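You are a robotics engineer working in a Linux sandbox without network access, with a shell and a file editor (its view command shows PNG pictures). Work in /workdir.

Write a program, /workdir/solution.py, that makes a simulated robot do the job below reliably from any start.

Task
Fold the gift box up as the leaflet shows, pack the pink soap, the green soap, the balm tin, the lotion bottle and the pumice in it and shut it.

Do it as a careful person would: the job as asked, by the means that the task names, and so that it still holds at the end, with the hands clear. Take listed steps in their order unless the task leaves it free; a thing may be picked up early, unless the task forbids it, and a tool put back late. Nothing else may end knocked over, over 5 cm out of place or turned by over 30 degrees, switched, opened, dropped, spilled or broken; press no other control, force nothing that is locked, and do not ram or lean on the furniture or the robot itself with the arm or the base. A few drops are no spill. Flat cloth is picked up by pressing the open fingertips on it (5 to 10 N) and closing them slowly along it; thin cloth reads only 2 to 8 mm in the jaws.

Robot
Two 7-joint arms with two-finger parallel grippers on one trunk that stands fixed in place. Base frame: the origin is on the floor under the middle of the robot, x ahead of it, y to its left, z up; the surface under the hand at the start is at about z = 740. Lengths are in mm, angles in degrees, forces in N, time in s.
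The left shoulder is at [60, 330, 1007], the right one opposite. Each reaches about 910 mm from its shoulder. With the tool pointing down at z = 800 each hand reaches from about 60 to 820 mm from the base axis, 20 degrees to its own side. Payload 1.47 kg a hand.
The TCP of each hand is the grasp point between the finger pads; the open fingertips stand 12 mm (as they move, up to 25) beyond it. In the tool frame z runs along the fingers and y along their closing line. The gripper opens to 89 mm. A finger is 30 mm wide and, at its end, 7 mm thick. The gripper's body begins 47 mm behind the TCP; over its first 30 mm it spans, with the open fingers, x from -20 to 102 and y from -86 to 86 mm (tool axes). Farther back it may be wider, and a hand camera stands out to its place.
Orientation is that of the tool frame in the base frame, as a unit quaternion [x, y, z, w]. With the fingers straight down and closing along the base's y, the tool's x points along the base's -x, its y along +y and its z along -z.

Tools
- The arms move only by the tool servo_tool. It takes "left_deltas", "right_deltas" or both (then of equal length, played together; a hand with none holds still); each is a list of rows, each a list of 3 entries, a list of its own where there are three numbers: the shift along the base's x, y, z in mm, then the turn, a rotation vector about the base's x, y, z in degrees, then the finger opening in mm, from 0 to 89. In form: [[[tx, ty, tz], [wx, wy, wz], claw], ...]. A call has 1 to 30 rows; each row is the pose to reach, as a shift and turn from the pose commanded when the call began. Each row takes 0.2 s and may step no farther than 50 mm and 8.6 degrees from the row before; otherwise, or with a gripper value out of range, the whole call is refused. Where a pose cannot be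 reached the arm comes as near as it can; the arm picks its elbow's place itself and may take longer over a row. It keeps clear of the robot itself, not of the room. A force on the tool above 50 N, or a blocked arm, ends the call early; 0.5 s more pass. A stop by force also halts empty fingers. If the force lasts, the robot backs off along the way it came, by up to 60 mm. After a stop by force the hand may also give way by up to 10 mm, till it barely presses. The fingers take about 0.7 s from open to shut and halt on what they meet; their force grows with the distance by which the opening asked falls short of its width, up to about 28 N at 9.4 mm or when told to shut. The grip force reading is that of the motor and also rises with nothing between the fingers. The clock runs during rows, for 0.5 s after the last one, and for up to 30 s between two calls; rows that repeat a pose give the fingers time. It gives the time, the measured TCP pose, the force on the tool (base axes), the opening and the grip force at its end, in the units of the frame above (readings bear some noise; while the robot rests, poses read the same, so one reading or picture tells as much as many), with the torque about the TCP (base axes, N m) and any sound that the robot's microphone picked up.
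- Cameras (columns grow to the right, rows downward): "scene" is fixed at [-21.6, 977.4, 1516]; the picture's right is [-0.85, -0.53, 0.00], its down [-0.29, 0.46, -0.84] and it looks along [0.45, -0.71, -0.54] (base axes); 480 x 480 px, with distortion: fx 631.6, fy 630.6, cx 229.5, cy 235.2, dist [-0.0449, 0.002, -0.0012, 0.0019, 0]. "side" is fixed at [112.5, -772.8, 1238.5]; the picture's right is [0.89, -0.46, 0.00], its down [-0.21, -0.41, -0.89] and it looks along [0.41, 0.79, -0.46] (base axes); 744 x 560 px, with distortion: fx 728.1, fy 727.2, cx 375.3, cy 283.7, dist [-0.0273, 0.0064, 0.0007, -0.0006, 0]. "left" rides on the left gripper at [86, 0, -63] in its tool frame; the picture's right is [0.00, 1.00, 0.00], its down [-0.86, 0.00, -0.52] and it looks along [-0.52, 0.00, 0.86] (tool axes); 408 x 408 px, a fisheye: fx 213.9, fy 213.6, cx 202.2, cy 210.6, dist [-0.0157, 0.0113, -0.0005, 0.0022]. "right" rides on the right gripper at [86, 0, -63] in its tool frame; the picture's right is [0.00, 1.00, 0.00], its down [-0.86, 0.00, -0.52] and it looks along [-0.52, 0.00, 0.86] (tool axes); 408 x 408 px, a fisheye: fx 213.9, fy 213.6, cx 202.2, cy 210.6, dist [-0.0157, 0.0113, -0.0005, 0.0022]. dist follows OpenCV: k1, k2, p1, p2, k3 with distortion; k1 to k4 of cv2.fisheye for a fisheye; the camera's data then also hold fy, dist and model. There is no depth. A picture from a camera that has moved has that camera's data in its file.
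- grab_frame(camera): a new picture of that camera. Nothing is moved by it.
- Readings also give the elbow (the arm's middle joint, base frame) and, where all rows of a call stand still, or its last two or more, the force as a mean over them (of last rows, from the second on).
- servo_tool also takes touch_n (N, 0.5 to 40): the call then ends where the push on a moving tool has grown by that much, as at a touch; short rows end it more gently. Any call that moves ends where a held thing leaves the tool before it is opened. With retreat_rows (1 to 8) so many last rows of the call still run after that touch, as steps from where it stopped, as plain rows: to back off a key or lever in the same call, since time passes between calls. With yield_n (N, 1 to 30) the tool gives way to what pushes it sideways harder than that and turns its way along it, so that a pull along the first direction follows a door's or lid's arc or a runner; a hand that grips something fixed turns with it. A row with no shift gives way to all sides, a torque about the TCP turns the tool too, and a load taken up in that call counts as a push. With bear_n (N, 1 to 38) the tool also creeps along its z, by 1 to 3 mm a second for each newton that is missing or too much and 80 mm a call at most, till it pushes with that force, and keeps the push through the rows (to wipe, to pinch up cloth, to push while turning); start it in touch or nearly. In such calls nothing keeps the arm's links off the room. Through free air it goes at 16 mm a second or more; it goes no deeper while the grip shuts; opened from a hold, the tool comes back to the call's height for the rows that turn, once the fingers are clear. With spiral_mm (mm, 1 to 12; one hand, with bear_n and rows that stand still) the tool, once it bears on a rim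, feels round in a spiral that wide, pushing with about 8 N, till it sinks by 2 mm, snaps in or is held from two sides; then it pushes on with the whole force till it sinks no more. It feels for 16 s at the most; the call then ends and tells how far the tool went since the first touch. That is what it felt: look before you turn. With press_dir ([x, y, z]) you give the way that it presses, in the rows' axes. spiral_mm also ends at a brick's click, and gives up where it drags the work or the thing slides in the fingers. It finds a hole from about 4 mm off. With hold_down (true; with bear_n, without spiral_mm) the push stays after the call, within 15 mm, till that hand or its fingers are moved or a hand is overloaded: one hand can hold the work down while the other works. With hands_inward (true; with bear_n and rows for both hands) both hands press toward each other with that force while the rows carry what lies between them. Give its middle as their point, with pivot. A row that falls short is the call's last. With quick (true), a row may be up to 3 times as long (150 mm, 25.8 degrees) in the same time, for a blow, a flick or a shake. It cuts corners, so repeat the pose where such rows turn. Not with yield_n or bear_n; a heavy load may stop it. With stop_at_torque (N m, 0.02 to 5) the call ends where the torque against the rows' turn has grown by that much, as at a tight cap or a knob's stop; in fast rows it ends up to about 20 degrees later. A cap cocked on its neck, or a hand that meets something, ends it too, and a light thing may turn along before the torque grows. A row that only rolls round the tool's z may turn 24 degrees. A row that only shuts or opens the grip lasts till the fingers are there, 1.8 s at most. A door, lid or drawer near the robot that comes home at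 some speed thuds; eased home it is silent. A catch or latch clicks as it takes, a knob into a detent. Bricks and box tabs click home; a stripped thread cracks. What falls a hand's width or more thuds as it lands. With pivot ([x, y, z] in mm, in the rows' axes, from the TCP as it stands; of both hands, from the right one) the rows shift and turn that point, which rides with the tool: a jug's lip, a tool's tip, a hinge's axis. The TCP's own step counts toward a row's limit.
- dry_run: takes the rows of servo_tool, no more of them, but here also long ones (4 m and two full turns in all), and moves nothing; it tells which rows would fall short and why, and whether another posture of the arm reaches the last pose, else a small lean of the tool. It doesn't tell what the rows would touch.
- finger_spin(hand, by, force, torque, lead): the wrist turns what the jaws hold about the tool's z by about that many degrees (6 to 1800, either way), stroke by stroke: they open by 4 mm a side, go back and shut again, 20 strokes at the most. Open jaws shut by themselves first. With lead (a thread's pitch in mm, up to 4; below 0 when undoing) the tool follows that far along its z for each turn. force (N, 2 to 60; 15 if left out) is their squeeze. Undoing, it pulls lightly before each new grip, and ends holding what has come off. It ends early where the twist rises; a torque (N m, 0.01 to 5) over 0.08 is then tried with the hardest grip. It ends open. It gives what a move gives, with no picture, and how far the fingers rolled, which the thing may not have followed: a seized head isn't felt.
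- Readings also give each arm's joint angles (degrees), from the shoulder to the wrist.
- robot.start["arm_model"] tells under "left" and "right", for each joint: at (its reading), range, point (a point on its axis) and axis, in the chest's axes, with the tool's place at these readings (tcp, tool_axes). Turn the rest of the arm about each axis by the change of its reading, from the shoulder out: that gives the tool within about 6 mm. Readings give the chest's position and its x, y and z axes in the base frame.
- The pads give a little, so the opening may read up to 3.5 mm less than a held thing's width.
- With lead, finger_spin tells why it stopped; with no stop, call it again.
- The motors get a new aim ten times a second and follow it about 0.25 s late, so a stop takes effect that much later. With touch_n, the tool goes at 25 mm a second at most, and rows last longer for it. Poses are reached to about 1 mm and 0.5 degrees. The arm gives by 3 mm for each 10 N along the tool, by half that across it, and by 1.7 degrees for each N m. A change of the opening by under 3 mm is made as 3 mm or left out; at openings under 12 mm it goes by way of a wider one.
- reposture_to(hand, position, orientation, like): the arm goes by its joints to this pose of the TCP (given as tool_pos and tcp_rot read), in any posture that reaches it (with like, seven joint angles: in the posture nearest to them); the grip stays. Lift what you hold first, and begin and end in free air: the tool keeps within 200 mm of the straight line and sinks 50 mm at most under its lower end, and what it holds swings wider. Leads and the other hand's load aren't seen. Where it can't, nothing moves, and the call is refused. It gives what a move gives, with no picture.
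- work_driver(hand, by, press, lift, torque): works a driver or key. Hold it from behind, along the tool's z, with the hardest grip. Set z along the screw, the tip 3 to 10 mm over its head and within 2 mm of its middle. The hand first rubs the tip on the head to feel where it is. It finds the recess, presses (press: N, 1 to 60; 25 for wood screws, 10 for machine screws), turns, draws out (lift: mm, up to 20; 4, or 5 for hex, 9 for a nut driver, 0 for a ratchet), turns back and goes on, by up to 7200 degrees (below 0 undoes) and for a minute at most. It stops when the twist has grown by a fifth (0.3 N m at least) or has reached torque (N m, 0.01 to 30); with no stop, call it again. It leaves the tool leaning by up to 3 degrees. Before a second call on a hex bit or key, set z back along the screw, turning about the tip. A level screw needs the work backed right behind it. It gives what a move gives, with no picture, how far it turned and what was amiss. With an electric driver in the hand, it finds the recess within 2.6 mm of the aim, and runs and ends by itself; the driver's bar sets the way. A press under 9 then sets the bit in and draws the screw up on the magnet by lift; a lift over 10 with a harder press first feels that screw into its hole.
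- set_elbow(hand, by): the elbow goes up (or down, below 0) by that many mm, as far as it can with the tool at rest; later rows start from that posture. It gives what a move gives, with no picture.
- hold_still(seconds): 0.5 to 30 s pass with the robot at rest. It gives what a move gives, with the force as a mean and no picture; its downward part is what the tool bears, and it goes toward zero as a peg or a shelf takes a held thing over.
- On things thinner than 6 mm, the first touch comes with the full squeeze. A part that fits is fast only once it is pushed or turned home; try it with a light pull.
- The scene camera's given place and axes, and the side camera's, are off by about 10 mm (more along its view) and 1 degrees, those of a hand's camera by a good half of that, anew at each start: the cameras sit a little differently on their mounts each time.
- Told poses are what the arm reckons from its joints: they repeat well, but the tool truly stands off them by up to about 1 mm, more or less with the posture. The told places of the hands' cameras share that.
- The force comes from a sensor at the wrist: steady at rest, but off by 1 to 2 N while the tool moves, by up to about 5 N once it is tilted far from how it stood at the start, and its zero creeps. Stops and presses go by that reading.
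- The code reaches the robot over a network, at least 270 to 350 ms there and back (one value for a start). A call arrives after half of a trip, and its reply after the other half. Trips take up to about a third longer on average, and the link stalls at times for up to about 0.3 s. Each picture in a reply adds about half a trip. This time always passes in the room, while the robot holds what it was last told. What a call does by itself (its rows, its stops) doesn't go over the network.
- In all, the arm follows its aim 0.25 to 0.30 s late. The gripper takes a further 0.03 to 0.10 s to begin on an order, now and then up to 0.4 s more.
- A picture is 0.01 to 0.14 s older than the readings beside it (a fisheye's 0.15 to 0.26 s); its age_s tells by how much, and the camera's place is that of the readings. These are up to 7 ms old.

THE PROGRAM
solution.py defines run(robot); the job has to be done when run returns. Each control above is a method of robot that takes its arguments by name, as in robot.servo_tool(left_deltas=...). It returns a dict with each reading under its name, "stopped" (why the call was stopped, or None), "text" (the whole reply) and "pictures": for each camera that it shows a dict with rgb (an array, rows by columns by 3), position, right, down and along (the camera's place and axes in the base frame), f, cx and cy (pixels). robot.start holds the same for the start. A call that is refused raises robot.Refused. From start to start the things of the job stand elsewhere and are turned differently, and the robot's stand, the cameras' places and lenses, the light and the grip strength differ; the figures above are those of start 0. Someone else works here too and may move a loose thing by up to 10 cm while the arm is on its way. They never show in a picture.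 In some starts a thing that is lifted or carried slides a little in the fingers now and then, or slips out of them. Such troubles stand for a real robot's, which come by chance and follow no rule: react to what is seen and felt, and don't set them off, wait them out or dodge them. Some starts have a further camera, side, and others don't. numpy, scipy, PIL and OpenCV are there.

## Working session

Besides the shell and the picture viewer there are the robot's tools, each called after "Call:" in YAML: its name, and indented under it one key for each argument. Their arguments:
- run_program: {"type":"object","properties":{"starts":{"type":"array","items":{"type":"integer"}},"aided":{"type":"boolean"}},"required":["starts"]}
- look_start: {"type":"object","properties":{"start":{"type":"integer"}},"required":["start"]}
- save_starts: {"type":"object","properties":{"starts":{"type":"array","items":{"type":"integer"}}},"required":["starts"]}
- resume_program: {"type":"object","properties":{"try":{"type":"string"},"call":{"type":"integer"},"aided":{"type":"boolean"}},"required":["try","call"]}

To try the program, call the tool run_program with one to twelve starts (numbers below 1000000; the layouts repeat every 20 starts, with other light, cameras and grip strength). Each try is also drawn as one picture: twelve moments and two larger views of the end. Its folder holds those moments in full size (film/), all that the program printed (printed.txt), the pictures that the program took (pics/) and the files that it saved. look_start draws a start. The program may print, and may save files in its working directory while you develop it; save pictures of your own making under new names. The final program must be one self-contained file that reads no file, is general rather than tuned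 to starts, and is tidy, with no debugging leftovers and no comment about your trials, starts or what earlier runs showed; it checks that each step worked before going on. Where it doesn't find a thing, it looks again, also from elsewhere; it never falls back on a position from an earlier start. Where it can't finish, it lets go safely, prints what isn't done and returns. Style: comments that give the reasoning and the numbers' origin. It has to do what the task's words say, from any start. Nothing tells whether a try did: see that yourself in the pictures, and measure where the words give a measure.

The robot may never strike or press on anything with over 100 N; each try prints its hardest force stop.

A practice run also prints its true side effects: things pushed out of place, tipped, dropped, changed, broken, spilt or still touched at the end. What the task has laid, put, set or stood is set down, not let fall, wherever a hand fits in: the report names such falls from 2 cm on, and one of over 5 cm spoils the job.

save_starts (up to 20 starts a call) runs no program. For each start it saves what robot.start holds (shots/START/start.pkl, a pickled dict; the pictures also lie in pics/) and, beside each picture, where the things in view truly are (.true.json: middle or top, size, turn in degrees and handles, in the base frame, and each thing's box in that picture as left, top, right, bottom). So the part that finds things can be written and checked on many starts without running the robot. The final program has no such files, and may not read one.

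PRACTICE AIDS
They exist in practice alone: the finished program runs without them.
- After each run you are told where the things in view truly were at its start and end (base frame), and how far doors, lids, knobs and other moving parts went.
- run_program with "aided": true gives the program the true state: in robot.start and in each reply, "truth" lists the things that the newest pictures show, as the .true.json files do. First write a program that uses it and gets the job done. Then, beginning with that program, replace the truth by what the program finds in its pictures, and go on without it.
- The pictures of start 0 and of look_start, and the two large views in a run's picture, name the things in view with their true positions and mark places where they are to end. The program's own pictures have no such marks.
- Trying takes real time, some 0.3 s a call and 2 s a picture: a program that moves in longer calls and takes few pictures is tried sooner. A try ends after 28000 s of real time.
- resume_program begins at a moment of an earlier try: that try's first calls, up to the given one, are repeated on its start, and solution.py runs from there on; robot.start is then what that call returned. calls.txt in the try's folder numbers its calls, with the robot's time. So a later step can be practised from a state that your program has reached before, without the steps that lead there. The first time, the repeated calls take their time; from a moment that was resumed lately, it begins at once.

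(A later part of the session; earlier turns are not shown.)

```bash
cd /workdir; cat src/60_job.py
```

```text
# ---------------------------------------------------------------- the job

class Job:
    def __init__(self, robot):
        self.robot, self.rig = robot, Rig(robot)
        self.mounts = {hand: np.zeros(7) for hand in HANDS}
        self.box = self.room = None
        self.locked = set()          # creases that cannot move any more
        self.seen = {}               # where each thing was last seen
        self.load = None             # the thing in the right hand
        self.groups = []             # what is left to do

    def look(self, hand):
        self.rig.go(hand, self.rig.aim[hand])        # pictures lag by up to 0.26 s, so rest a moment first
        return View(hand, self.robot.grab_frame(camera=hand)["pictures"][hand], self.mounts[hand])

    def height(self):
        """At which the fingertips can travel anywhere over the box."""
        return max(HOVER, self.box.place()[:, 2].max() - TABLE + 45)

    def calibrate(self, hand):
        """Find the flat blank, and fit the mount of this hand's camera to views of it from all round."""
        # From the blank's middle: x, y and the camera's side.  The right hand's second view takes in the things.
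        places = {"left": [(-70, 0, 180), (-40, 110, 90), (40, 30, 0), (-20, 330, 90)],
                  "right": [(-40, -130, -90), (-30, -400, -90), (70, -160, 0), (-90, -110, 170)]}[hand]
        for aside in (0, 120, -120):
            views, self.mounts[hand][:] = [], 0
            for x, y, camera in places:
                pose = Pose(self.box.at(0, 60, 270) + [x, y + (0 if views else aside), 0], tool_axes(camera), 89)
                while Arm(hand, pose).spare < 15:
                    pose = shifted(pose, 10 * unit(SHOULDER[hand] + [300, 0, 0] - pose.tcp))
                self.rig.travel(hand, pose, 200)
                views.append(self.look(hand))
                if len(views) == 1:
                    self.box = fit_box(views, search_box(views[0], self.box, 250, 180))
            self.box = fit_box(views, self.box, mount=self.mounts[hand], widths=(12, 8, 5, 3, 3))
            # Had someone moved the blank between two of the pictures, they would not agree.
            counts = np.array([agreement([view], self.box) for view in views])
            if (counts[:, 0] >= 0.6 * counts[:, 1]).all() and counts[:, 0].sum() > 200:
                self.rig.make_way(hand, 230)
                self.rig.straighten(hand)
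                return views
        raise Failed("the flat box was not found")

    def survey(self):
        self.rig.jump("right", Pose(np.array([400.0, -330, 1020]), tool_axes(-90), 89))
        self.box = Box(450, 170, -70)                # the middle of the search, where both hands reach well
        left, right = self.calibrate("left"), self.calibrate("right")
        self.room = self.rig.room = Room(left + right, self.box)
        for view in right[:2]:
            self.note(find_things(view, view.position, 350))

    def note(self, things):
        self.seen.update({name: thing.place for name, thing in things.items()
                          if thing.place[0] > self.room.edge and self.room.look_up(self.room.tall, thing.place) > 0})

    def locate(self, views, steps=()):
        """Fit the box to the views, after telling how these steps came out.  Returns whether it is there."""
        for wide in (False, True):
            box = search_box(views[-1], self.box, 130, 24) if wide else self.box
            if steps:
                box = fit_box(views, box, widths=(9, 5))
            for step in steps:
                if step.outcomes:
                    box = likeliest(views, box, step.outcomes)
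            loose = {name: 5 for name, angle in box.folds.items() if angle > 5 and name not in self.locked}
            box = fit_box(views, box, loose)
            hits, due = agreement(views, box)
            if hits > 30 and hits > (0.55 if wide else 0.68) * due:
                self.box = box
                return True
        return False

    def inspect(self, steps=()):
        """Let go, and look at the box from both sides."""
        rig = self.rig
        rig.come_up(self.height())
        for higher in (0, 90):
            views = []
            for hand in sorted(HANDS, key=lambda hand: -abs(rig.tip(hand)[1] - self.box.centre[1])):
                outward = -SIGN[hand] * 90
                tip = self.box.at(0, 40, max(170, self.height() + 10) + higher) + heading(outward) * (125 + higher)
                with contextlib.suppress(Upset):         # a view from short of the place will do
                    rig.travel(hand, tip_pose(tip, tool_axes(outward, 15, outward)), self.height())
                views.append(self.look(hand))
                with contextlib.suppress(Upset):
                    rig.straighten(hand)
            if self.locate(views, steps):
                return
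        raise Failed("the box is not to be found any more")

    def make_room(self, groups):
        """Drag the box by a raised side to where the next steps can be done, unless they can be done here."""
        rig = self.rig
        for _ in range(3):
            box, here = self.box, spare(groups[0], self.box, self.room)
            if here >= 0:
                return
            for least, goal in work_places(groups, box, self.room)[:60]:
                free, stance, way = drag_plan(box, goal, self.room)
                if least > here + 4 and free >= 0:
                    break
            else:
                return
            # The side leans outward; the jaws come down over the middle of the part that they take.
            side = "right side" if stance.x > 0 else "left side"
            wide = stance._replace(x=stance.x + math.copysign(30 * cosd(box.folds[side]), stance.x), width=44).at(box)
            rig.travel(stance.hand, lifted(wide, 60), self.height())
            if rig.spare_along(stance.hand, [stance.at(place) for place in way]) < 15:
                rig.make_way(OTHER[stance.hand], self.height())
            if not rig.go(stance.hand, wide, touch_n=5, step=5):
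                rig.grip(stance.hand, 0)
                if 1 < rig.read(stance.hand, "width") < 7:
                    rig.go(stance.hand, *[shifted(stance.at(place), UP) for place in way[1:]], step=15, angle=4)
                rig.grip(stance.hand, 34)
            self.box = way[-1]
            self.inspect()

    def hold(self, stance, force):
        """Press a fingertip on the card and leave it there.  Leaning, it touches with its edge."""
        rig, hand = self.rig, stance.hand
        pose = shifted(stance.at(self.box), UP * HALF_FINGER * sind(stance.lean))
        rig.travel(hand, lifted(pose, self.height() + 10), self.height())
        rig.elbow_out(hand)
        rig.approach(hand, lifted(pose, 62))
        if not rig.go(hand, shifted(pose, 9 * UP), touch_n=5, step=5):
            rig.go(hand, shifted(pose, -9 * UP), touch_n=3, step=3)
        if abs(rig.read(hand, "tool_pos")[2] - pose.tcp[2]) > 6:
            raise Upset("the holding finger did not come down on the card")
        rig.bear(hand, force, -UP, hold_down=True, yield_n=1)
        rig.holder = hand

    def carry_out(self, group):
        rig = self.rig
        if group.holder:
            self.hold(group.holder, group.force)
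        for step in group.steps:
            if step.done(self.box):
                continue
            if group.holder:
                # Seen from right above the spot, the camera's remaining errors matter least.
                rig.travel(step.hand, lifted(step.stances[0].at(self.box), self.height()), self.height())
                if not self.locate([self.look(step.hand)]) or np.linalg.norm(
                        self.box.local(rig.tip(rig.holder))[:2] - group.holder[1:3]) > 12:
                    raise Upset("the box is not under the holding finger as planned")
            step.work(self)
            step.made, self.box = True, self.box.folded(step.folds)

    def finish(self, choices, later=()):
        """Do one of these groups, the one with the most room, until the pictures show all its steps done."""
        for _ in range(6):
            if len(choices) > 1:
                group = max(choices, key=lambda group: min(20, *spares(group, self.box, self.room)))
            else:
                group = choices[0]
            steps = [step for step in group.steps if not step.done(self.box)]
            try:
                if len(choices) == 1:
                    self.make_room([group, *later])
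                self.carry_out(group)
            except Upset as upset:
                print("trying again:", upset)
                self.let_go()
            self.inspect(steps)
            if all(step.done(self.box) for step in group.steps):
                return group
        raise Failed("gave up at the " + next(step.name for step in group.steps if not step.done(self.box)))

    def release(self):
        """Open the jaws just enough to clear the thing, and come up."""
        self.rig.grip("right", LOOKS[self.load][1] + 6)
        self.load = None
        self.rig.rise("right", 70)

    def let_go(self):
        """After an upset: set down what the hand still carries, and open jaws that hold the card."""
        rig = self.rig
        for hand in HANDS:
            rig.take_over(hand)
        if self.load:
            self.seen[self.load] = rig.tip("right")
            if rig.holds("right"):
                rig.shift("right", UP * (TABLE - rig.tip("right")[2]), touch_n=3, step=3)
            self.release()
        for hand in HANDS:
            if rig.holds(hand):
                rig.grip(hand, 34)

    def ground(self, place):
        """The height of what a thing at this place lies on."""
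        return BOARD_HEIGHT if self.room.look_up(self.room.low, place) < 0 else CARD / 2

    def find(self, name):
        """Look for a thing from right above: where it was last seen, else wherever the right hand can see.

        Returns the thing, the height of its ground and the places of the others near it.
        """
        rig, edge = self.rig, self.room.edge
        for spot in [None, (edge + 230, -200), self.box.at(100, 0)[:2], (edge + 130, -400), (edge + 350, -330)]:
            if spot is not None:
                rig.travel("right", self.overhead(np.array([*spot, TABLE]), 260), self.height())
                view = self.look("right")
                self.note(find_things(view, view.position, 350))
            for _ in range(2):
                if name not in self.seen:
                    break
                place = self.seen.pop(name)
                rig.travel("right", self.overhead(place, self.height()), self.height())
                things = find_things(self.look("right"), place, 170, self.ground(place))
                self.note(things)
                thing = things.pop(name, None)
                if thing and np.linalg.norm(thing.place[:2] - place[:2]) < 35:
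                    return thing, self.ground(thing.place), [other.place for other in things.values()]
        raise Failed(f"the {name} was not found")

    def overhead(self, place, height):
        """A pose of the right hand with its camera over `place`, from the side that suits the arm best."""
        def merit(pose):
            arm = Arm("right", pose)
            return min(arm_spare(arm, self.room), 30) - abs(arm.roll - 60) / 20

        above = np.array([*place[:2], TABLE + height])
        return max((tip_pose(above - 70 * heading(camera), tool_axes(camera), 89) for camera in range(-180, 180, 30)),
                   key=merit)

    def grasp(self, thing, base, others):
        """The pose in which to take a thing across its width, with the fingertips 3 mm above its ground."""
        length, width = LOOKS[thing.name][:2]
        cameras = range(0, 360, 15) if length == width else (thing.yaw, thing.yaw + 180)
        card = self.box.place()
        card = card[card[:, 2] > TABLE + 10]

        def merit(pose):
            arm = Arm("right", pose)
            fingers = [pose.tcp[:2] + way * (pose.width / 2 + 4) * pose.axes[:2, 1] for way in (-1, 1)]
            beside = [np.linalg.norm(finger - other[:2]) - 28 for finger in fingers for other in others]
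            room = min(10, arm.spare, 2 * (160 - abs(arm.roll)), arm.distance(card) + 12, *beside)
            return room - abs(arm.roll - 60) / 50 + pose.width / 10

        tip = np.array([*thing.place[:2], TABLE + base + 3])
        return max((tip_pose(tip, tool_axes(camera), width + play) for camera in cameras for play in (24, 16, 8)),
                   key=merit)

    def look_inside(self):
        """The things that lie in the box, with their places in its frame."""
        for _ in range(2):
            self.rig.travel("right", Stance("right", 20, 30, 140, -90, 8, -45, 89).at(self.box), 140)
            view, before = self.look("right"), self.box
            if not self.locate([view]) or np.linalg.norm(self.box.centre - before.centre) > 8:
                self.box = before
                self.inspect()
            else:
                break
        things = find_things(view, self.box.centre, 130, CARD)
        self.note(things)
        places = {name: self.box.local(thing.place) for name, thing in things.items()}
        return {name: place for name, place in places.items() if (abs(place[:2]) < [SIDE_X - 15, WALL_Y - 15]).all()}

    def run(self):
        self.survey()
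        first = self.finish(first_sides()).steps[0]
        self.groups = later_groups(first.name.split()[0])
        self.work_through()

    def work_through(self):
        while self.groups:
            group = self.finish(self.groups[:1], self.groups[1:])
            if isinstance(group.steps[0], FrontWall):
                self.box, self.locked = self.box.folded(FrontWall.LOCKED), set(FrontWall.LOCKED)
            self.groups.pop(0)

    def give_up(self, reason):
        left = dict.fromkeys(step.name for group in self.groups for step in group.steps if not step.done(self.box))
        print(f"not done: {', '.join(left) or 'folding, packing and shutting the box'} ({reason})")
        for move in (self.let_go, lambda: self.rig.come_up(200)):
            with contextlib.suppress(Failed, Upset, self.robot.Refused):
                move()


def run(robot):
    job = Job(robot)
    try:
        job.run()
    except (Failed, Upset, robot.Refused) as error:
        job.give_up(error)
```

```bash
cd /workdir; cat src/20_vision.py src/25_room.py src/50_plan.py
```

```text
# ---------------------------------------------------------------- seeing the box

LENS_CIRCLE = 232      # px; the fisheye's picture is black from about 240 px off its middle
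BODY_ROW = 335         # px; from here down the gripper's own body fills the picture


def sample(image, uv):
    uv = uv.astype(np.float32)
    flat = uv.reshape(-1, uv.shape[-2], 2)
    found = cv2.remap(image, flat[..., 0], flat[..., 1], cv2.INTER_LINEAR)
    return found.reshape(uv.shape[:-1] + image.shape[2:])


def woody(tones):
    """Wood or card.  All else on the table is at least 0.11 less yellow than wood, or far greener."""
    return tones[..., 1] + 0.7 * np.minimum(tones[..., 0], 0) > -0.14


class View:
    """A picture from a hand's camera."""

    def __init__(self, hand, picture, mount):
        self.hand = hand
        self.rgb = np.asarray(picture["rgb"], np.float32)
        self.told = (np.array(picture["position"], float), Rotation.from_matrix(
            np.array([picture[k] for k in ("right", "down", "along")], float).T).as_matrix())
        self.focal = np.array([picture["f"], picture["fy"]])
        self.middle = np.array([picture["cx"], picture["cy"]])
        self.lens = picture["dist"]
        self.mount_at(mount)
        # Green minus blue, over the brightness, is blind to shadows: about 0.27 on the card, 0.1 on wood.
        bright = self.rgb.sum(axis=2)
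        self.yellow = (self.rgb[..., 1] - self.rgb[..., 2]) / (bright + 20)
        rows, columns = np.indices(bright.shape)
        self.inside = (np.hypot(columns - self.middle[0], rows - self.middle[1]) < LENS_CIRCLE) & (rows < BODY_ROW)
        # Black things (the fingers, above all) hide what is behind them and tint the pixels next to them.
        black = (bright < 150) & (cv2.blur(self.yellow, (3, 3)) < 0.18)
        black = cv2.morphologyEx(black.astype(np.uint8), cv2.MORPH_OPEN, np.ones((3, 3)))
        self.clear = (self.inside & (cv2.dilate(black, np.ones((5, 5))) == 0)).astype(np.float32)

    def mount_at(self, mount):
        """mount: the camera's shift and turn against its told pose, and by how many px edges bleed."""
        position, axes = self.told
        self.position, self.axes, self.bleed = position + axes @ mount[:3], axes @ turn(mount[3:6]), mount[6]

    def project(self, points):
        seen = (points - self.position) @ self.axes
        radius = np.hypot(seen[..., 0], seen[..., 1]) + 1e-9
        angle = np.arctan2(radius, seen[..., 2])
        angle = angle * np.polyval([*self.lens[3::-1], 1], angle ** 2)
        return seen[..., :2] * (angle / radius)[..., None] * self.focal + self.middle

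    def silhouette(self, box, scale=2):
        uv = self.project(box.place())
        mask = np.zeros((scale * self.rgb.shape[0], scale * self.rgb.shape[1]), np.uint8)
        for number in range(len(PANELS)):
            corners = np.round((scale * (uv[RIM_PANEL == number] + 0.5) - 0.5) * 16).astype(np.int32)
            cv2.fillPoly(mask, [corners], 255, shift=4)
        return cv2.resize(mask, self.rgb.shape[1::-1], interpolation=cv2.INTER_AREA).astype(np.float32) / 255

    def card_level(self):
        """The yellowness half way between the table's and the card's, which the colour cast shifts."""
        values = cv2.blur(self.yellow, (3, 3))[self.clear > 0]
        level = 0.19
        for _ in range(3):
            card, wood = values[values > level], values[(values <= level) & (values > 0.04)]
            if min(len(card), len(wood)) > 300:
                level = (np.median(card) + np.median(wood)) / 2
        return level

    def tones(self):
        """Redness, yellowness and brightness as logarithms against the table's wood: free of cast and exposure."""
        red, green, blue = np.log(cv2.blur(self.rgb, (3, 3)) + 5).transpose(2, 0, 1)
        tones = np.dstack([red - green, green - blue, green])
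        wood = (self.clear > 0) & (self.yellow > 0.055) & (self.yellow < self.card_level())
        return tones - np.median(tones[wood], axis=0) if wood.sum() > 300 else tones - np.float32([0.15, 0.28, 5.16])


class Plan:
    """A square grid of points on a level plane; rows run along x, columns along y."""

    def __init__(self, centre, reach, step, height=0.0):
        self.step = step
        span = np.arange(-round(reach / step), round(reach / step) + 1) * step
        x, y = np.meshgrid(centre[0] + span, centre[1] + span, indexing="ij")
        self.points = np.stack([x, y, np.full_like(x, TABLE + height)], axis=-1)

    def of(self, view, image):
        return sample(image, view.project(self.points))


def search_box(view, box, reach, yaw_range):
    """The pose near `box` at which its silhouette covers the most card and the least table."""
    step, size = 5.0, 340.0       # the blank reaches 320 mm from the middle of its floor
    card = np.where(cv2.blur(view.yellow, (3, 3)) > view.card_level(), 1, -1).astype(np.float32) * view.clear
    seen = Plan(box.centre, size + reach, step).of(view, card)
    # A view from straight above the box's middle would lose the parallax of the raised panels.
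    shape = Plan(box.centre, size, step).of(view, view.silhouette(box))
    if max(abs(angle) for angle in box.folds.values()) < 5:
        shape = np.zeros_like(shape)
        cells = (box.place()[:, 1::-1] - box.centre[1::-1] + size) / step
        for number in range(len(PANELS)):
            cv2.fillPoly(shape, [np.round(cells[RIM_PANEL == number] * 16).astype(np.int32)], 1, shift=4)
    best = (-np.inf, box)
    for angle in np.arange(-yaw_range, yaw_range + 1, 3.0):
        spin = cv2.getRotationMatrix2D((size / step, size / step), angle, 1)
        score = cv2.matchTemplate(seen, cv2.warpAffine(shape, spin, shape.shape), cv2.TM_CCORR)
        row, column = np.unravel_index(score.argmax(), score.shape)
        if score.max() > best[0]:
            shift = (np.array([row, column]) - (len(score) - 1) / 2) * step
            best = (score.max(), box.moved(*(box.centre[:2] + shift), wrap(box.yaw + angle)))
    return best[1]


def find_edges(view, box, width):
    """Pair the rim samples that lie on the box's silhouette with the card's edge within `width` px.

    Returns their panels, their places on the flat blank, the edge points and the outward normals in the
    picture; and at how many samples an edge should have shown.
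    """
    axes, _ = box.frames()
    axes = axes[RIM_PANEL]
    points = box.place()
    uv = view.project(points)
    along = view.project(points + np.einsum("nij,nj->ni", axes, np.cross(UP, RIM_OUT))) - uv
    normal = along[:, ::-1] * [1, -1] / (np.linalg.norm(along, axis=1)[:, None] + 1e-9)
    outward = view.project(points + np.einsum("nij,nj->ni", axes, RIM_OUT)) - uv
    normal *= np.where((normal * outward).sum(axis=1) < 0, -1, 1)[:, None]
    # Of the card's two faces, the one whose rim sticks out farther makes the silhouette.
    face = view.project(points + axes[:, :, 2] * CARD / 2) - uv
    side = np.where((normal * face).sum(axis=1) < 0, -1, 1)[:, None]
    flat, uv = RIM_POINT + side * UP * CARD / 2, uv + side * face

    offsets = np.arange(-width - 3, width + 3.01, 0.5)
    line = uv[:, None] + offsets[:, None] * normal[:, None]
    drawn = sample(view.silhouette(box), line)
    due = (RIM_STRAIGHT & (drawn[:, (offsets > 1.4) & (offsets < 5)].max(axis=1) < 0.3)
           & (drawn[:, (offsets < -2) & (offsets > -5)].min(axis=1) > 0.7)
           & (sample(view.clear, line)[:, abs(offsets) < 5].min(axis=1) > 0.99))
    profile = sample(view.yellow, line)
    # Means over 1.5 to 3 px to either side of each candidate place, clear of the lens's blur.
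    windows = np.lib.stride_tricks.sliding_window_view(profile, 13, axis=1)
    inner, outer = windows[..., :4].mean(axis=2), windows[..., -4:].mean(axis=2)
    drop = windows[..., :6].mean(axis=2) - windows[..., 7:].mean(axis=2)
    level = view.card_level()
    drop = np.where((inner > level) & (outer < level), drop - 0.002 * abs(offsets[6:-6]), 0)
    rows, best = np.arange(len(uv)), drop.argmax(axis=1)
    inner, outer = inner[rows, best], outer[rows, best]
    share = (windows[rows, best, 3:10] - outer[:, None]) / np.maximum(inner - outer, 1e-3)[:, None]
    offset = offsets[6:-6][best] + 0.5 * (np.clip(share, 0, 1).sum(axis=1) - 3.5)
    found = due & (drop[rows, best] > 0.06)
    return (RIM_PANEL[found], flat[found], (uv + offset[:, None] * normal)[found], normal[found]), due.sum()


def edge_errors(view, box, edges):
    panel, flat, uv, normal = edges
    return ((view.project(box.place(panel, flat)) - uv) * normal).sum(axis=1) + view.bleed


def fit_box(views, box, loose=None, mount=None, widths=(9, 5, 3, 3)):
    """Fit the box's pose to the outline in the views.

    `loose` names creases to fit as well, each with how far it may be from its angle in `box`.  With
    `mount`, the views are of one camera, whose mount is fitted too and changed in place.
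    """
    loose = loose or {}
    count = 3 + len(loose)
    values = np.array([*box.centre[:2], box.yaw, *(box.folds[name] for name in loose)])
    spread = np.array([100, 100, 30, *loose.values()], float)
    prior = values.copy()
    if mount is not None:       # the task gives about 6 mm and 0.6 degrees for all three axes together
        values, prior = np.append(values, mount), np.append(prior, np.zeros(7))
        spread = np.append(spread, [4, 4, 4, 0.33, 0.33, 0.33, 0.5])

    def apply(values):
        if mount is not None:
            mount[:] = values[count:]
            for view in views:
                view.mount_at(mount)
        return box.moved(*values[:3]).folded(dict(zip(loose, values[3:count])))

    def errors(values, pairs, scale):
        trial = apply(values)
        off = np.concatenate([edge_errors(view, trial, edges) for view, edges in zip(views, pairs)])
        # Cauchy's loss, as some edges belong to something else.  All edges of a view share the arm's
        # error of pose, so each counts far less than its own sharpness would allow.
        off = 0.2 * np.sign(off) * scale * np.sqrt(np.log1p((off / scale) ** 2))
        return np.concatenate([off, (values - prior) / spread])

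    for width in widths:
        pairs = [find_edges(view, apply(values), width)[0] for view in views]
        values = least_squares(errors, values, args=(pairs, width / 4), x_scale=spread, max_nfev=8).x
    return apply(values)


def agreement(views, box):
    """How many rim samples lie on the card's edge, and how many of them are in view."""
    hits = due = 0
    for view in views:
        edges, expected = find_edges(view, box, 4)
        hits += (abs(edge_errors(view, box, edges)) < 2.5).sum()      # px; from near, a bare cut edge is that wide
        due += expected
    return hits, due


def likeliest(views, box, outcomes):
    """Of the ways in which the box may be folded, the one that covers the most card and the least table."""
    cards = []
    for view in views:
        card = cv2.blur(view.yellow, (3, 3)) > view.card_level()
        cards.append(np.where(card, 1, -1) * view.clear * (card | woody(view.tones())))

    def score(folds):
        # A panel that stands within the others' silhouette tells nothing: then it is taken to be as expected.
        doubt = 1.5 * sum(abs(angle - box.folds[name]) for name, angle in folds.items())
        return sum((view.silhouette(box.folded(folds)) * card).sum() for view, card in zip(views, cards)) - doubt

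    return box.folded(max(outcomes, key=score))


# ---------------------------------------------------------------- seeing the table and the things

def disc(cells):
    return cv2.getStructuringElement(cv2.MORPH_ELLIPSE, (cells, cells))


class Room:
    """What is around the box: the table's front edge, the low board with the things, the tall leaflet."""

    def __init__(self, views, box):
        self.plan = plan = Plan((480, 100), 620, 3.0)
        x, y = plan.points[:, 0, 0], plan.points[0, :, 1]
        seen = wood = white = 0
        steps = []
        for view in views:
            tones, clear = plan.of(view, view.tones()), plan.of(view, view.clear) > 0.99
            seen = seen + clear
            wood = wood + (clear & woody(tones))
            white = white + (clear & ~woody(tones) & (tones[..., 2] > -0.1))
            # The robot stands square to the table, so its edge is a step of colour all along one row.  The
            # floor may be wood too; steps are therefore weighed against those that the grain makes.
            step = np.roll(tones, 1, axis=0) - np.roll(tones, -1, axis=0)
            grain = step[clear & woody(tones) & (tones[..., 1] < 0.15) & (x > box.centre[0] - 60)[:, None]]
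            grain = grain[np.linalg.norm(grain, axis=1) < 0.2]
            if len(grain) > 500:
                step = np.linalg.norm(step @ np.linalg.cholesky(np.linalg.inv(np.cov(grain.T))), axis=2)
                usable = (plan.of(view, view.inside.astype(np.float32)) > 0.99) & (abs(y - box.centre[1]) < 350)
                usable &= (usable.sum(axis=1) > 100)[:, None]
                steps.append(np.ma.median(np.ma.masked_array(step, ~usable), axis=1))
        steps = np.ma.median(np.ma.array(steps), axis=0).filled(np.inf)
        grain = np.percentile(steps[(x > box.centre[0] - 60) & (x < box.centre[0] + 200)], 90)
        self.edge = x[(x < box.centre[0] - 60) & (steps > 1.7 * grain)].max(initial=150)

        free = ((2 * wood >= seen) & (seen > 0)).astype(np.uint8)
        free[x < self.edge + 10] = 1                      # the blank may hang over the edge
        free = cv2.morphologyEx(free, cv2.MORPH_CLOSE, disc(3))
        free = cv2.morphologyEx(free, cv2.MORPH_OPEN, disc(9))
        sheet = cv2.morphologyEx((2 * white > seen).astype(np.uint8), cv2.MORPH_CLOSE, disc(5))
        sheet[x < box.centre[0] + 150] = 0
        _, labels, stats, _ = cv2.connectedComponentsWithStats(sheet)
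        large = stats[labels, cv2.CC_STAT_AREA] * plan.step ** 2 > 6000     # more than any of the things
        tall = np.maximum.accumulate(sheet * large, axis=0).astype(np.uint8)
        self.low, self.tall = self.distances(free * (1 - tall)), self.distances(1 - tall)

    def distances(self, free):
        """How far each cell is from what is not free; below 0 inside of that."""
        inner, outer = (cv2.distanceTransform(mask, cv2.DIST_L2, 5) for mask in (1 - free, free))
        return np.minimum(outer - inner, 200) * self.plan.step

    def look_up(self, field, points):
        cells = np.round((points[..., :2] - self.plan.points[0, 0, :2]) / self.plan.step).astype(int)
        cells = np.clip(cells, 0, len(field) - 1)
        return field[cells[..., 0], cells[..., 1]]

    def clearance(self, points):
        """From the things on their board, which reach 30 mm up, and the leaflet, which leans back by 28 degrees."""
        height = points[..., 2] - TABLE
        low = np.hypot(np.maximum(self.look_up(self.low, points), 0), np.maximum(height - 30, 0))
        return np.minimum(low, self.look_up(self.tall, points) * cosd(28) + height * sind(28))


# Each thing's top as it shows in rectified pictures: length, width, the power of the superellipse that it is,
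# and its redness and yellowness as in View.tones.  Of the lotion it is the white body, without the dark cap.
LOOKS = {"pink soap": (56, 38, 10, 0.04, -0.26), "green soap": (56, 38, 10, -0.25, -0.09),
         "balm tin": (44, 44, 2, -0.17, -0.28), "lotion bottle": (59, 32, 10, -0.13, -0.23),
         "pumice": (60, 37, 2.8, -0.13, -0.24)}
THING_HEIGHT, BOARD_HEIGHT = 20.0, 9.0
SURE = 0.7          # things in plain view score over 0.75; the board's corners and the leaflet's drawings under 0.6
Thing = namedtuple("Thing", "name score place yaw")


def match_outline(slopes, name, cells, yaws):
    """For each middle (row + column * 1j) and yaw, the share of a thing's outline that lies on inward slopes."""
    length, width, power = LOOKS[name][:3]
    ray = np.exp(2j * np.pi * np.arange(40) / 40)
    size = (abs(ray.real) ** power + abs(ray.imag) ** power) ** (1 / power)
    points = (length * ray.real + 1j * width * ray.imag) / (2 * size)
    inward = 1j * (np.roll(points, -1) - np.roll(points, 1))
    turns = np.exp(1j * np.radians(yaws))[:, None]
    places = cells[:, None, None] + turns * points
    found = sample(slopes, np.stack([places.imag, places.real], axis=-1))
    weights = turns * inward / abs(inward).sum()
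    return (found[..., 0] * weights.real + found[..., 1] * weights.imag).sum(axis=2)


def find_things(view, centre, reach, base=BOARD_HEIGHT):
    """The likeliest place of each thing within `reach` of `centre`, if it lies `base` above the table."""
    plan = Plan(centre, reach + 40, 1.0, base + THING_HEIGHT - 1)
    tones = plan.of(view, view.tones())
    # The tops are brighter than the bluish board, and warmer, which still shows in the hand's shadow.  Wood and
    # card are given the board's value, so that a thing which lies on them stands out as well.
    hidden = plan.of(view, view.inside.astype(np.float32)) < 0.5
    bright = np.maximum(tones[..., 2], -0.8) + 3 * np.clip(tones[..., 0] + tones[..., 1] + 0.44, 0, 0.15)
    bright[woody(tones) | hidden] = -0.6
    slopes = np.dstack(np.gradient(cv2.GaussianBlur(bright, None, 1.3)))
    slopes /= np.hypot(np.linalg.norm(slopes, axis=2), 0.05)[..., None]      # faint edges count nearly in full
    slopes[cv2.dilate(hidden.astype(np.uint8), disc(9)) > 0] = 0
    raised = cv2.blur(bright, (24, 24)) - cv2.blur(bright, (70, 70))
    colours = cv2.blur(tones[..., :2], (24, 24))
    colours[..., 0] = np.clip(colours[..., 0], -0.28, 0.06)      # in a shadow, the soaps' colours deepen
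    rows, columns = 3 * np.argwhere(np.linalg.norm(plan.points[::3, ::3, :2] - centre[:2], axis=2) < reach).T
    matches = []
    for name in LOOKS:
        # The light shifts a thing's colour by up to 0.07.
        tinge = 4 * np.maximum(np.linalg.norm(colours[rows, columns] - LOOKS[name][3:], axis=1) - 0.07, 0)
        tried = np.argsort(tinge - raised[rows, columns])[:min(1000, (tinge < 0.4).sum())]
        if not len(tried):
            continue
        cells, yaws = rows[tried] + 1j * columns[tried], np.arange(0, 180, 9)
        scores = match_outline(slopes, name, cells, yaws) - tinge[tried, None]
        for _ in range(3):
            i, j = np.unravel_index(scores.argmax(), scores.shape)
            near = cells[i] + (np.arange(-3, 4)[:, None] + 1j * np.arange(-3, 4)).ravel() * 0.7
            turns = yaws[j] + np.arange(-8, 9, 1.6)
            fine = match_outline(slopes, name, near, turns) - tinge[tried[i]]
            k, m = np.unravel_index(fine.argmax(), fine.shape)
            matches.append(Thing(name, fine.max(), plan.points[0, 0] + [near[k].real, near[k].imag, 0], turns[m]))
            scores[abs(cells - cells[i]) < 10] = -1
    found = {}
    for thing in sorted(matches, key=lambda thing: -thing.score):
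        if thing.score > SURE and all(thing.name != other.name and np.linalg.norm(thing.place - other.place) > 22
                                      for other in found.values()):
            found[thing.name] = thing
    return found


# ---------------------------------------------------------------- where to work

def arm_spare(arm, room):
    """In mm; a degree of the last joint's travel, which ends at 175, counts for two."""
    return min(arm.spare, 2 * (160 - abs(arm.roll)), arm.clearance(room) - 8)


def spares(group, box, room):
    """Everything that this group of steps could run short of with the box here, in mm."""
    yield room.clearance(box.place()).min() - 8
    holder = group.holder and Arm(group.holder.hand, group.holder.at(box))
    if holder:
        yield arm_spare(holder, room)
    for step in group.steps:
        for stance in step.stances:
            arm = Arm(stance.hand, stance.at(box))
            yield arm_spare(arm, room)
            if holder and stance.hand != group.holder.hand:
                yield 3 * (arm.gap(holder) - 5)
            if stance.z == 0:                            # the finger feels for the table there
                yield box.at(stance.x, stance.y)[0] - room.edge - 25
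        yield Arm(step.hand, lifted(step.stances[0].at(box), HOVER)).spare + 8


def spare(group, box, room, floor=-np.inf):
    """The least of the spares; the count is cut short once that is under `floor`."""
    # The floor stays on the table, and well on it where nothing holds it; each hand stays on its own side.
    least = min(box.at(x, y)[0] for x in (-SIDE_X, SIDE_X) for y in (-WALL_Y, WALL_Y)) - room.edge
    least = min(least + (10 if group.holder else -30), 3 * (42 - abs(wrap(box.yaw + 78))))
    for value in spares(group, box, room):
        least = min(least, value)
        if least < floor:
            break
    return least


def work_places(groups, box, room):
    """Poses for the box, the best first: room for as many of the next groups as can be, and the most of it."""
    rated = []
    for x in room.edge + np.arange(80, 321, 20):
        for y in range(60, 381, 20):
            for yaw in range(-108, -41, 11):
                trial, least, count = box.moved(x, y, yaw), 20, 0
                for group in groups:
                    value = spare(group, trial, room, 4 if count else -30)
                    if value >= 4 or not count:
                        least = min(least, value)
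                    if value < 4:
                        break
                    count += 1
                    trial = trial.folded({name: angle for step in group.steps for name, angle in step.folds.items()})
                cost = np.linalg.norm(trial.centre - box.centre) / 30 + abs(yaw + 80) / 10
                rated.append((count + min(least, 20) / 10 - cost / 20, least, box.moved(x, y, yaw)))
    return [(least, place) for _, least, place in sorted(rated, key=lambda row: -row[0])]


def drag_plan(box, goal, room):
    """The best way to drag the box to `goal` by a raised side: its spare, the jaws' stance and the box's poses."""
    start, end = np.array([*box.centre[:2], box.yaw]), np.array([*goal.centre[:2], box.yaw + wrap(goal.yaw - box.yaw)])
    allowed = min(room.clearance(box.place()).min() - 3, 8)
    plans = []
    for corner in (start, [*end[:2], start[2]], [*start[:2], end[2]]):
        way = [box.moved(*pose) for pose in (*np.linspace(start, corner, 7), *np.linspace(corner, end, 7))]
        clear = min(room.clearance(place.place()).min() for place in way) - allowed
        for side in (side for side in HANDS if box.folds[side + " side"] > 55):
            for stance in (Stance(hand, SIGN[side] * SIDE_X, 0, 22, camera) for hand in HANDS for camera in (-90, 90)):
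                arms = [Arm(stance.hand, stance.at(place)) for place in way]
                if max(abs(np.diff([arm.roll for arm in arms]))) < 90:
                    least = min(clear + 3, *(arm_spare(arm, room) for arm in arms))
                    plans.append((min(least, 3) + 0.01 * min(least, 30) + (stance.hand == side) - len(plans) / 100,
                                  least, stance, way))
    return max(plans, key=lambda plan: plan[0], default=(0, -np.inf, None, None))[1:]
```

```bash
cd /workdir; cat dev/mk.py; cat dev/debug.py; cat dev/ed.py; ls runs | tail -20; grep -n -i -B14 -A3 "caught" runs/064_start62/log.txt | cut -c1-220
```

```text
"""mk.py [final] [resume=state.pkl] [stop=groups left] [v=name,name]"""
import sys,glob,base64,py_compile
a=dict(x.split('=',1) if '=' in x else (x,1) for x in sys.argv[1:])
src=''.join(open(f).read() for f in sorted(glob.glob('/workdir/src/[0-9]*.py')))
if 'final' not in a:
    import pickle; src+='ARM_MODEL='+repr(pickle.load(open('/workdir/shots/5/start.pkl','rb'))['arm_model'])
    src+=f"\nMAX_TRIES={a.get('tries',9)}\nSTOP_AT={a.get('stop')}\nVERBOSE={a['v'].split(',') if 'v' in a else []}\n"+open('/workdir/dev/debug.py').read()
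    if 'extra' in a: src+=open(a['extra']).read()
    src+=f"\nRESUME={base64.b64encode(open(a['resume'],'rb').read()) if 'resume' in a else None}\n"
open('/workdir/solution.py','w').write(src); py_compile.compile('/workdir/solution.py',doraise=True); print(len(src.splitlines()),'lines')

# ================================================================ development only
import pickle,base64,zlib,traceback,time as _time
np.set_printoptions(precision=1,suppress=True,linewidth=220)
class Spy:
    def __init__(s,r,n=0): s.r=r; s.n=n; s.start={'arm_model':ARM_MODEL,**r.start}; s.Refused=r.Refused; s.T={}; s.fresh={}; s.t=r.start['time']; s.note(r.start)
    def note(s,o):
        for t in o.get('truth') or []: s.T[t['name'].replace('gift box ','').replace('lid wing','wing').replace('lid flap','flap')]=t
    def __getattr__(s,name):
        def call(**kw):
            o=getattr(s.r,name)(**kw); s.n+=1; s.t=o.get('time',s.t); s.note(o)
            x=[l for l in o['text'].split('\n') if not l.startswith(('left_','right_','chest','time','stopped','stops so','picture','truth')) and 'joints allow' not in l and name!='grab_frame']
            if x or (o.get('stopped') and 'touch_n' not in kw): print(f'   ~[{s.n}]',(o.get('stopped') or '')[:150],[l[:160] for l in x])
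            return o
        return call
SPY=None
_print=print
def print(*a):
    with open('log.txt','a') as f: _print(*a,file=f)
    if str(a[0]).startswith(('trying','not done','Traceback')): _print(f'[{SPY.n}]',*[str(x)[:600 if 'Traceback' in str(x) else 70] for x in a])
def P(*a): print(f'[{SPY.n} {SPY.t:.0f}s]',*a)
def ab(k): return ''.join(w[0] for w in k.split()) if ' ' in k else k[:2]
def show(job,tag):
    b=job.box; o=f'{tag} box {b.centre[:2]} {b.yaw:.1f}'; T=SPY.T
    if 'gift box' in T: t=T['gift box']; o+=f" err {b.local(np.array(t['centre'],float))[:2]*-1} {wrap(b.yaw-t['yaw']):.1f}"+(f" TILT {t['tilt']}" if t.get('tilt') else '')
    o+=' '+' '.join(f"{ab(k)}={a:.0f}"+(f"/{T[k]['now']:.0f}" if k in T and 'now' in T[k] else '') for k,a in b.folds.items() if k not in job.locked and (a>3 or T.get(k,{}).get('now',0)>3))
    P(o)
def wrap_(cls,name,before=None,after=None):
    f=getattr(cls,name)
    def g(self,*a,**k):
        if before: before(self,*a,**k)
        r=f(self,*a,**k)
        if after: after(self,r,*a,**k)
        return r
    setattr(cls,name,g)
JOB=None
def loc_after(job,r,views,steps=()):
    h,d=agreement(views,job.box); show(job,f"  {'see' if r else 'LOST'}{len(views)} {h}/{d}")
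wrap_(Job,'locate',after=loc_after)
def save(job,choices,later=()):
    P('== group',[s.name for s in choices[0].steps] if len(choices)==1 else 'first side')
    dump(job)
    if STOP_AT is not None and (len(job.groups) or 9)<=STOP_AT: raise Failed('dev stop')
def dump(job,*a):
    r=job.room; st=dict(n=SPY.n,mounts=job.mounts,box=(*job.box.centre[:2],job.box.yaw,job.box.folds),locked=job.locked,seen=job.seen,left=len(job.groups),first=getattr(job,'first',None),
        room=(r.edge,r.low.astype(np.int16),r.tall.astype(np.int16)),aim={h:tuple(p) for h,p in job.rig.aim.items()})
    open(f'state_{SPY.n:03d}.pkl','wb').write(zlib.compress(pickle.dumps(st)))
def co(job,group):
    global TRIES
    dump(job); P('  carry_out'); TRIES[group.steps[0].name]=TRIES.get(group.steps[0].name,0)+1
    if TRIES[group.steps[0].name]>MAX_TRIES: raise Failed('dev: tries')
TRIES={}
wrap_(Job,'carry_out',before=co)
def fin(job,r,choices,later=()):
    if len(choices)>1: job.first=r.steps[0].name.split()[0]
wrap_(Job,'finish',before=save,after=fin)
wrap_(Job,'survey',after=lambda job,r:(show(job,'survey'),P('edge',job.room.edge,{h:m.round(2).tolist() for h,m in job.mounts.items()},{k:v[:2].round().tolist() for k,v in job.seen.items()})))
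def tipinfo(h):
    g=JOB.rig; return f"{h[0]} tip {JOB.box.local(g.tip(h))} F {g.force(h)@JOB.box.basis} w {g.read(h,'width')} e{g.wandered(h):.0f}"
wrap_(Job,'hold',after=lambda job,r,s,f:P('  hold',tipinfo(s.hand)))
for c in (Flap,Ear,Upright,FrontWall,BackWall,Pack,Shut): wrap_(c,'work',before=lambda s,job:P('  step',s.name,s.hand))
wrap_(Job,'let_go',before=lambda job:P('  at upset',tipinfo('left'),'|',tipinfo('right')))
wrap_(Job,'make_room',before=lambda job,g:P(f'  spare {spare(g[0],job.box,job.room):.0f}'))
wrap_(Rig,'jump',before=lambda g,h,p,s=0:P('  jump',h,s,f'off {g.wandered(h,s):.0f}'),after=lambda g,r,h,p,s=0:g.wandered(h,s)>25 and P(f'  still off {g.wandered(h,s):.0f}'))
wrap_(Rig,'make_way',after=lambda g,r,h,z:r and P('  parked',h))
wrap_(Rig,'grip',after=lambda g,r,h,w:P('   grip',w,tipinfo(h)))
def found(job,r,name):
    t=SPY.T.get(name); P(f'   found {name} score {r[0].score:.2f} base {r[1]}',r[0].place[:2],round(r[0].yaw),*((np.array(t['centre']),t['yaw']) if t else ()))
wrap_(Job,'find',after=found)
wrap_(Job,'look_inside',before=dump)
wrap_(Job,'look_inside',after=lambda job,r:P('   inside',{k[:3]:v[:2].round().tolist() for k,v in r.items()},{k[:3]:(job.box.local(np.array(SPY.T[k]['centre'],float)).round().tolist(),round(wrap(SPY.T[k]['yaw']-job.box.yaw))) for k in LOOKS if k in SPY.T and k in r}))
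def verbose(g,r,ways,*a,**k):
    if JOB.box is not None and any(t in CUR or t=='all' for t in VERBOSE) and CUR!='inspect':
        P('      ',' | '.join(tipinfo(h) for h in ways),[x for x in k if x in('touch_n','bear_n')] or '',' '.join(f"{ab(n)}={t['now']:.0f}" for n,t in SPY.T.items() if 'now' in t and abs(t['now'])>1 and n not in JOB.locked))
CUR=''
def setcur(s,job):
    global CUR; CUR=s.name
for c in (Flap,Ear,Upright,FrontWall,BackWall,Pack,Shut): wrap_(c,'work',before=setcur)
wrap_(Job,'inspect',before=lambda job,steps=():globals().__setitem__('CUR','inspect'))
wrap_(Rig,'play',after=verbose)
_Job=Job; _run=run
class Job(_Job):
    def __init__(s,robot):
        global JOB; super().__init__(robot); JOB=s
    def run(s):
        try:
            if not RESUME: return super().run()
            st=pickle.loads(zlib.decompress(base64.b64decode(RESUME))); SPY.n=st['n']
            s.mounts,s.box,s.locked,s.seen=st['mounts'],Box(*st['box']),st['locked'],st['seen']; s.rig.aim={h:Pose(*p) for h,p in st['aim'].items()}
            r=s.room=s.rig.room=Room.__new__(Room); r.plan=Plan((480,100),620,3.0); r.edge,r.low,r.tall=st['room'][0],st['room'][1].astype(float),st['room'][2].astype(float)
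            s.first=st['first']
            if s.first: s.groups=later_groups(s.first)[-st['left']:]
            else: s.groups=later_groups(s.finish(first_sides()).steps[0].name.split()[0])
            for step in s.groups[0].steps[:1]: step.made=type(step) is Flap and s.box.folds[step.name]>=step.least
            s.work_through()
        except Failed: raise
        except Exception: print(traceback.format_exc()[-900:].join(['Traceback ',''])); raise
def run(robot):
    global SPY; SPY=Spy(robot); _run(SPY); P('end')
def sub(f,a,b):
    s=open(f).read(); assert s.count(a)==1,(f,a[:60],s.count(a)); open(f,'w').write(s.replace(a,b))
def between(f,a,b,new):
    s=open(f).read(); i=s.index(a); j=s.index(b,i) if b else len(s); open(f,'w').write(s[:i]+new+s[j:])
H,G,V,R,A,S,PL,J=['/workdir/src/'+x+'.py' for x in '00_head 10_geom 20_vision 25_room 30_arms 40_steps 50_plan 60_job'.split()]; D='/workdir/dev/debug.py'
059_start18
060_start29
061_start21
061_start36
061_start38
061_start40
061_start42
061_start48
061_start49
061_start53
062_start48
063_start48
064_start23
064_start24
064_start25
064_start26
064_start41
064_start62
064_start68
064_start69
81-[105 236s]        r tip [152.    1.8  22.5] F [15.  -1.3  1.8] w 0.0 e1  rs=27 ls=83
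82-[106 238s]        r tip [138.1   3.   35. ] F [7.8 0.7 3.8] w 0.0 e2  rs=54 ls=83
83-[107 239s]        r tip [125.9   1.6  41.5] F [3.6 1.8 0. ] w 0.0 e2  rs=71 ls=83
84-[108 241s]        r tip [115.    1.5  35.6] F [ 3.2 -0.1  1.6] w 0.0 e2 ['touch_n'] rs=84 ls=83
85-[109 243s]        r tip [87.3  1.8 27.1] F [2.8 0.7 3. ] w 0.0 e2  rs=134 ls=83
86-[110 246s]        r tip [84.8  1.7 24.9] F [ 4.8 -2.2  7.2] w 0.0 e2 ['bear_n'] rs=139 rbe=-8 rfe=-8 ls=83
87-[112 258s]        r tip [164.4  -1.7  30.4] F [-0.   0.2 -0.3] w 0.0 e3  rs=83 rbe=-1 rfe=-1 ls=83
88-[113 260s]        r tip [ 139.4 -105.   110.6] F [-0.   0.2 -0.2] w 0.0 e3  rs=83 rbe=-1 rfe=-1 ls=83
89-[114 262s]        r tip [ 139.4 -104.7  110.6] F [-0.1  0.2  0.2] w 0.0 e3  rs=83 rbe=-1 rfe=-1 ls=83
90-[115 262s]   see1 207/215 box [474.6 163.9] -74.2 err [-0.  -0.4] -0.2 ls=86/83 rs=83/83
91-[115 262s]   step right front ear right
92-[116 264s]        r tip [ 139.  -104.6    3.9] F [-0.1  0.2 -0.3] w 0.0 e8  rs=83 rbe=-1 rfe=-1 ls=83
93-[117 269s]        r tip [ 65.9 -96.6   6.2] F [-0.1 -0.3  0.8] w 0.0 e1 ['touch_n'] rs=91 rbe=-1 rfe=74 ls=83
94-[118 270s]        r tip [  90.9 -110.7    8.6] F [ 0.2  0.4 -0.2] w 0.0 e6  rs=83 rbe=-1 rfe=37 ls=83
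95:trying again: the right front ear caught on something
96-[118 270s]   at upset l tip [-29.9   1.4   8.2] F [-2.9 -1.1 29.1] w 0.0 e119 | r tip [  90.9 -110.7    8.6] F [ 0.2  0.4 -0.2] w 0.0 e6
97-[127 284s]   jump left 0 off 132
98-[128 287s]   see2 548/548 box [472.6 164.6] -74.6 err [-1.4  1.1] -0.6 ls=85/83 rs=88/83 rfe=40/37
```

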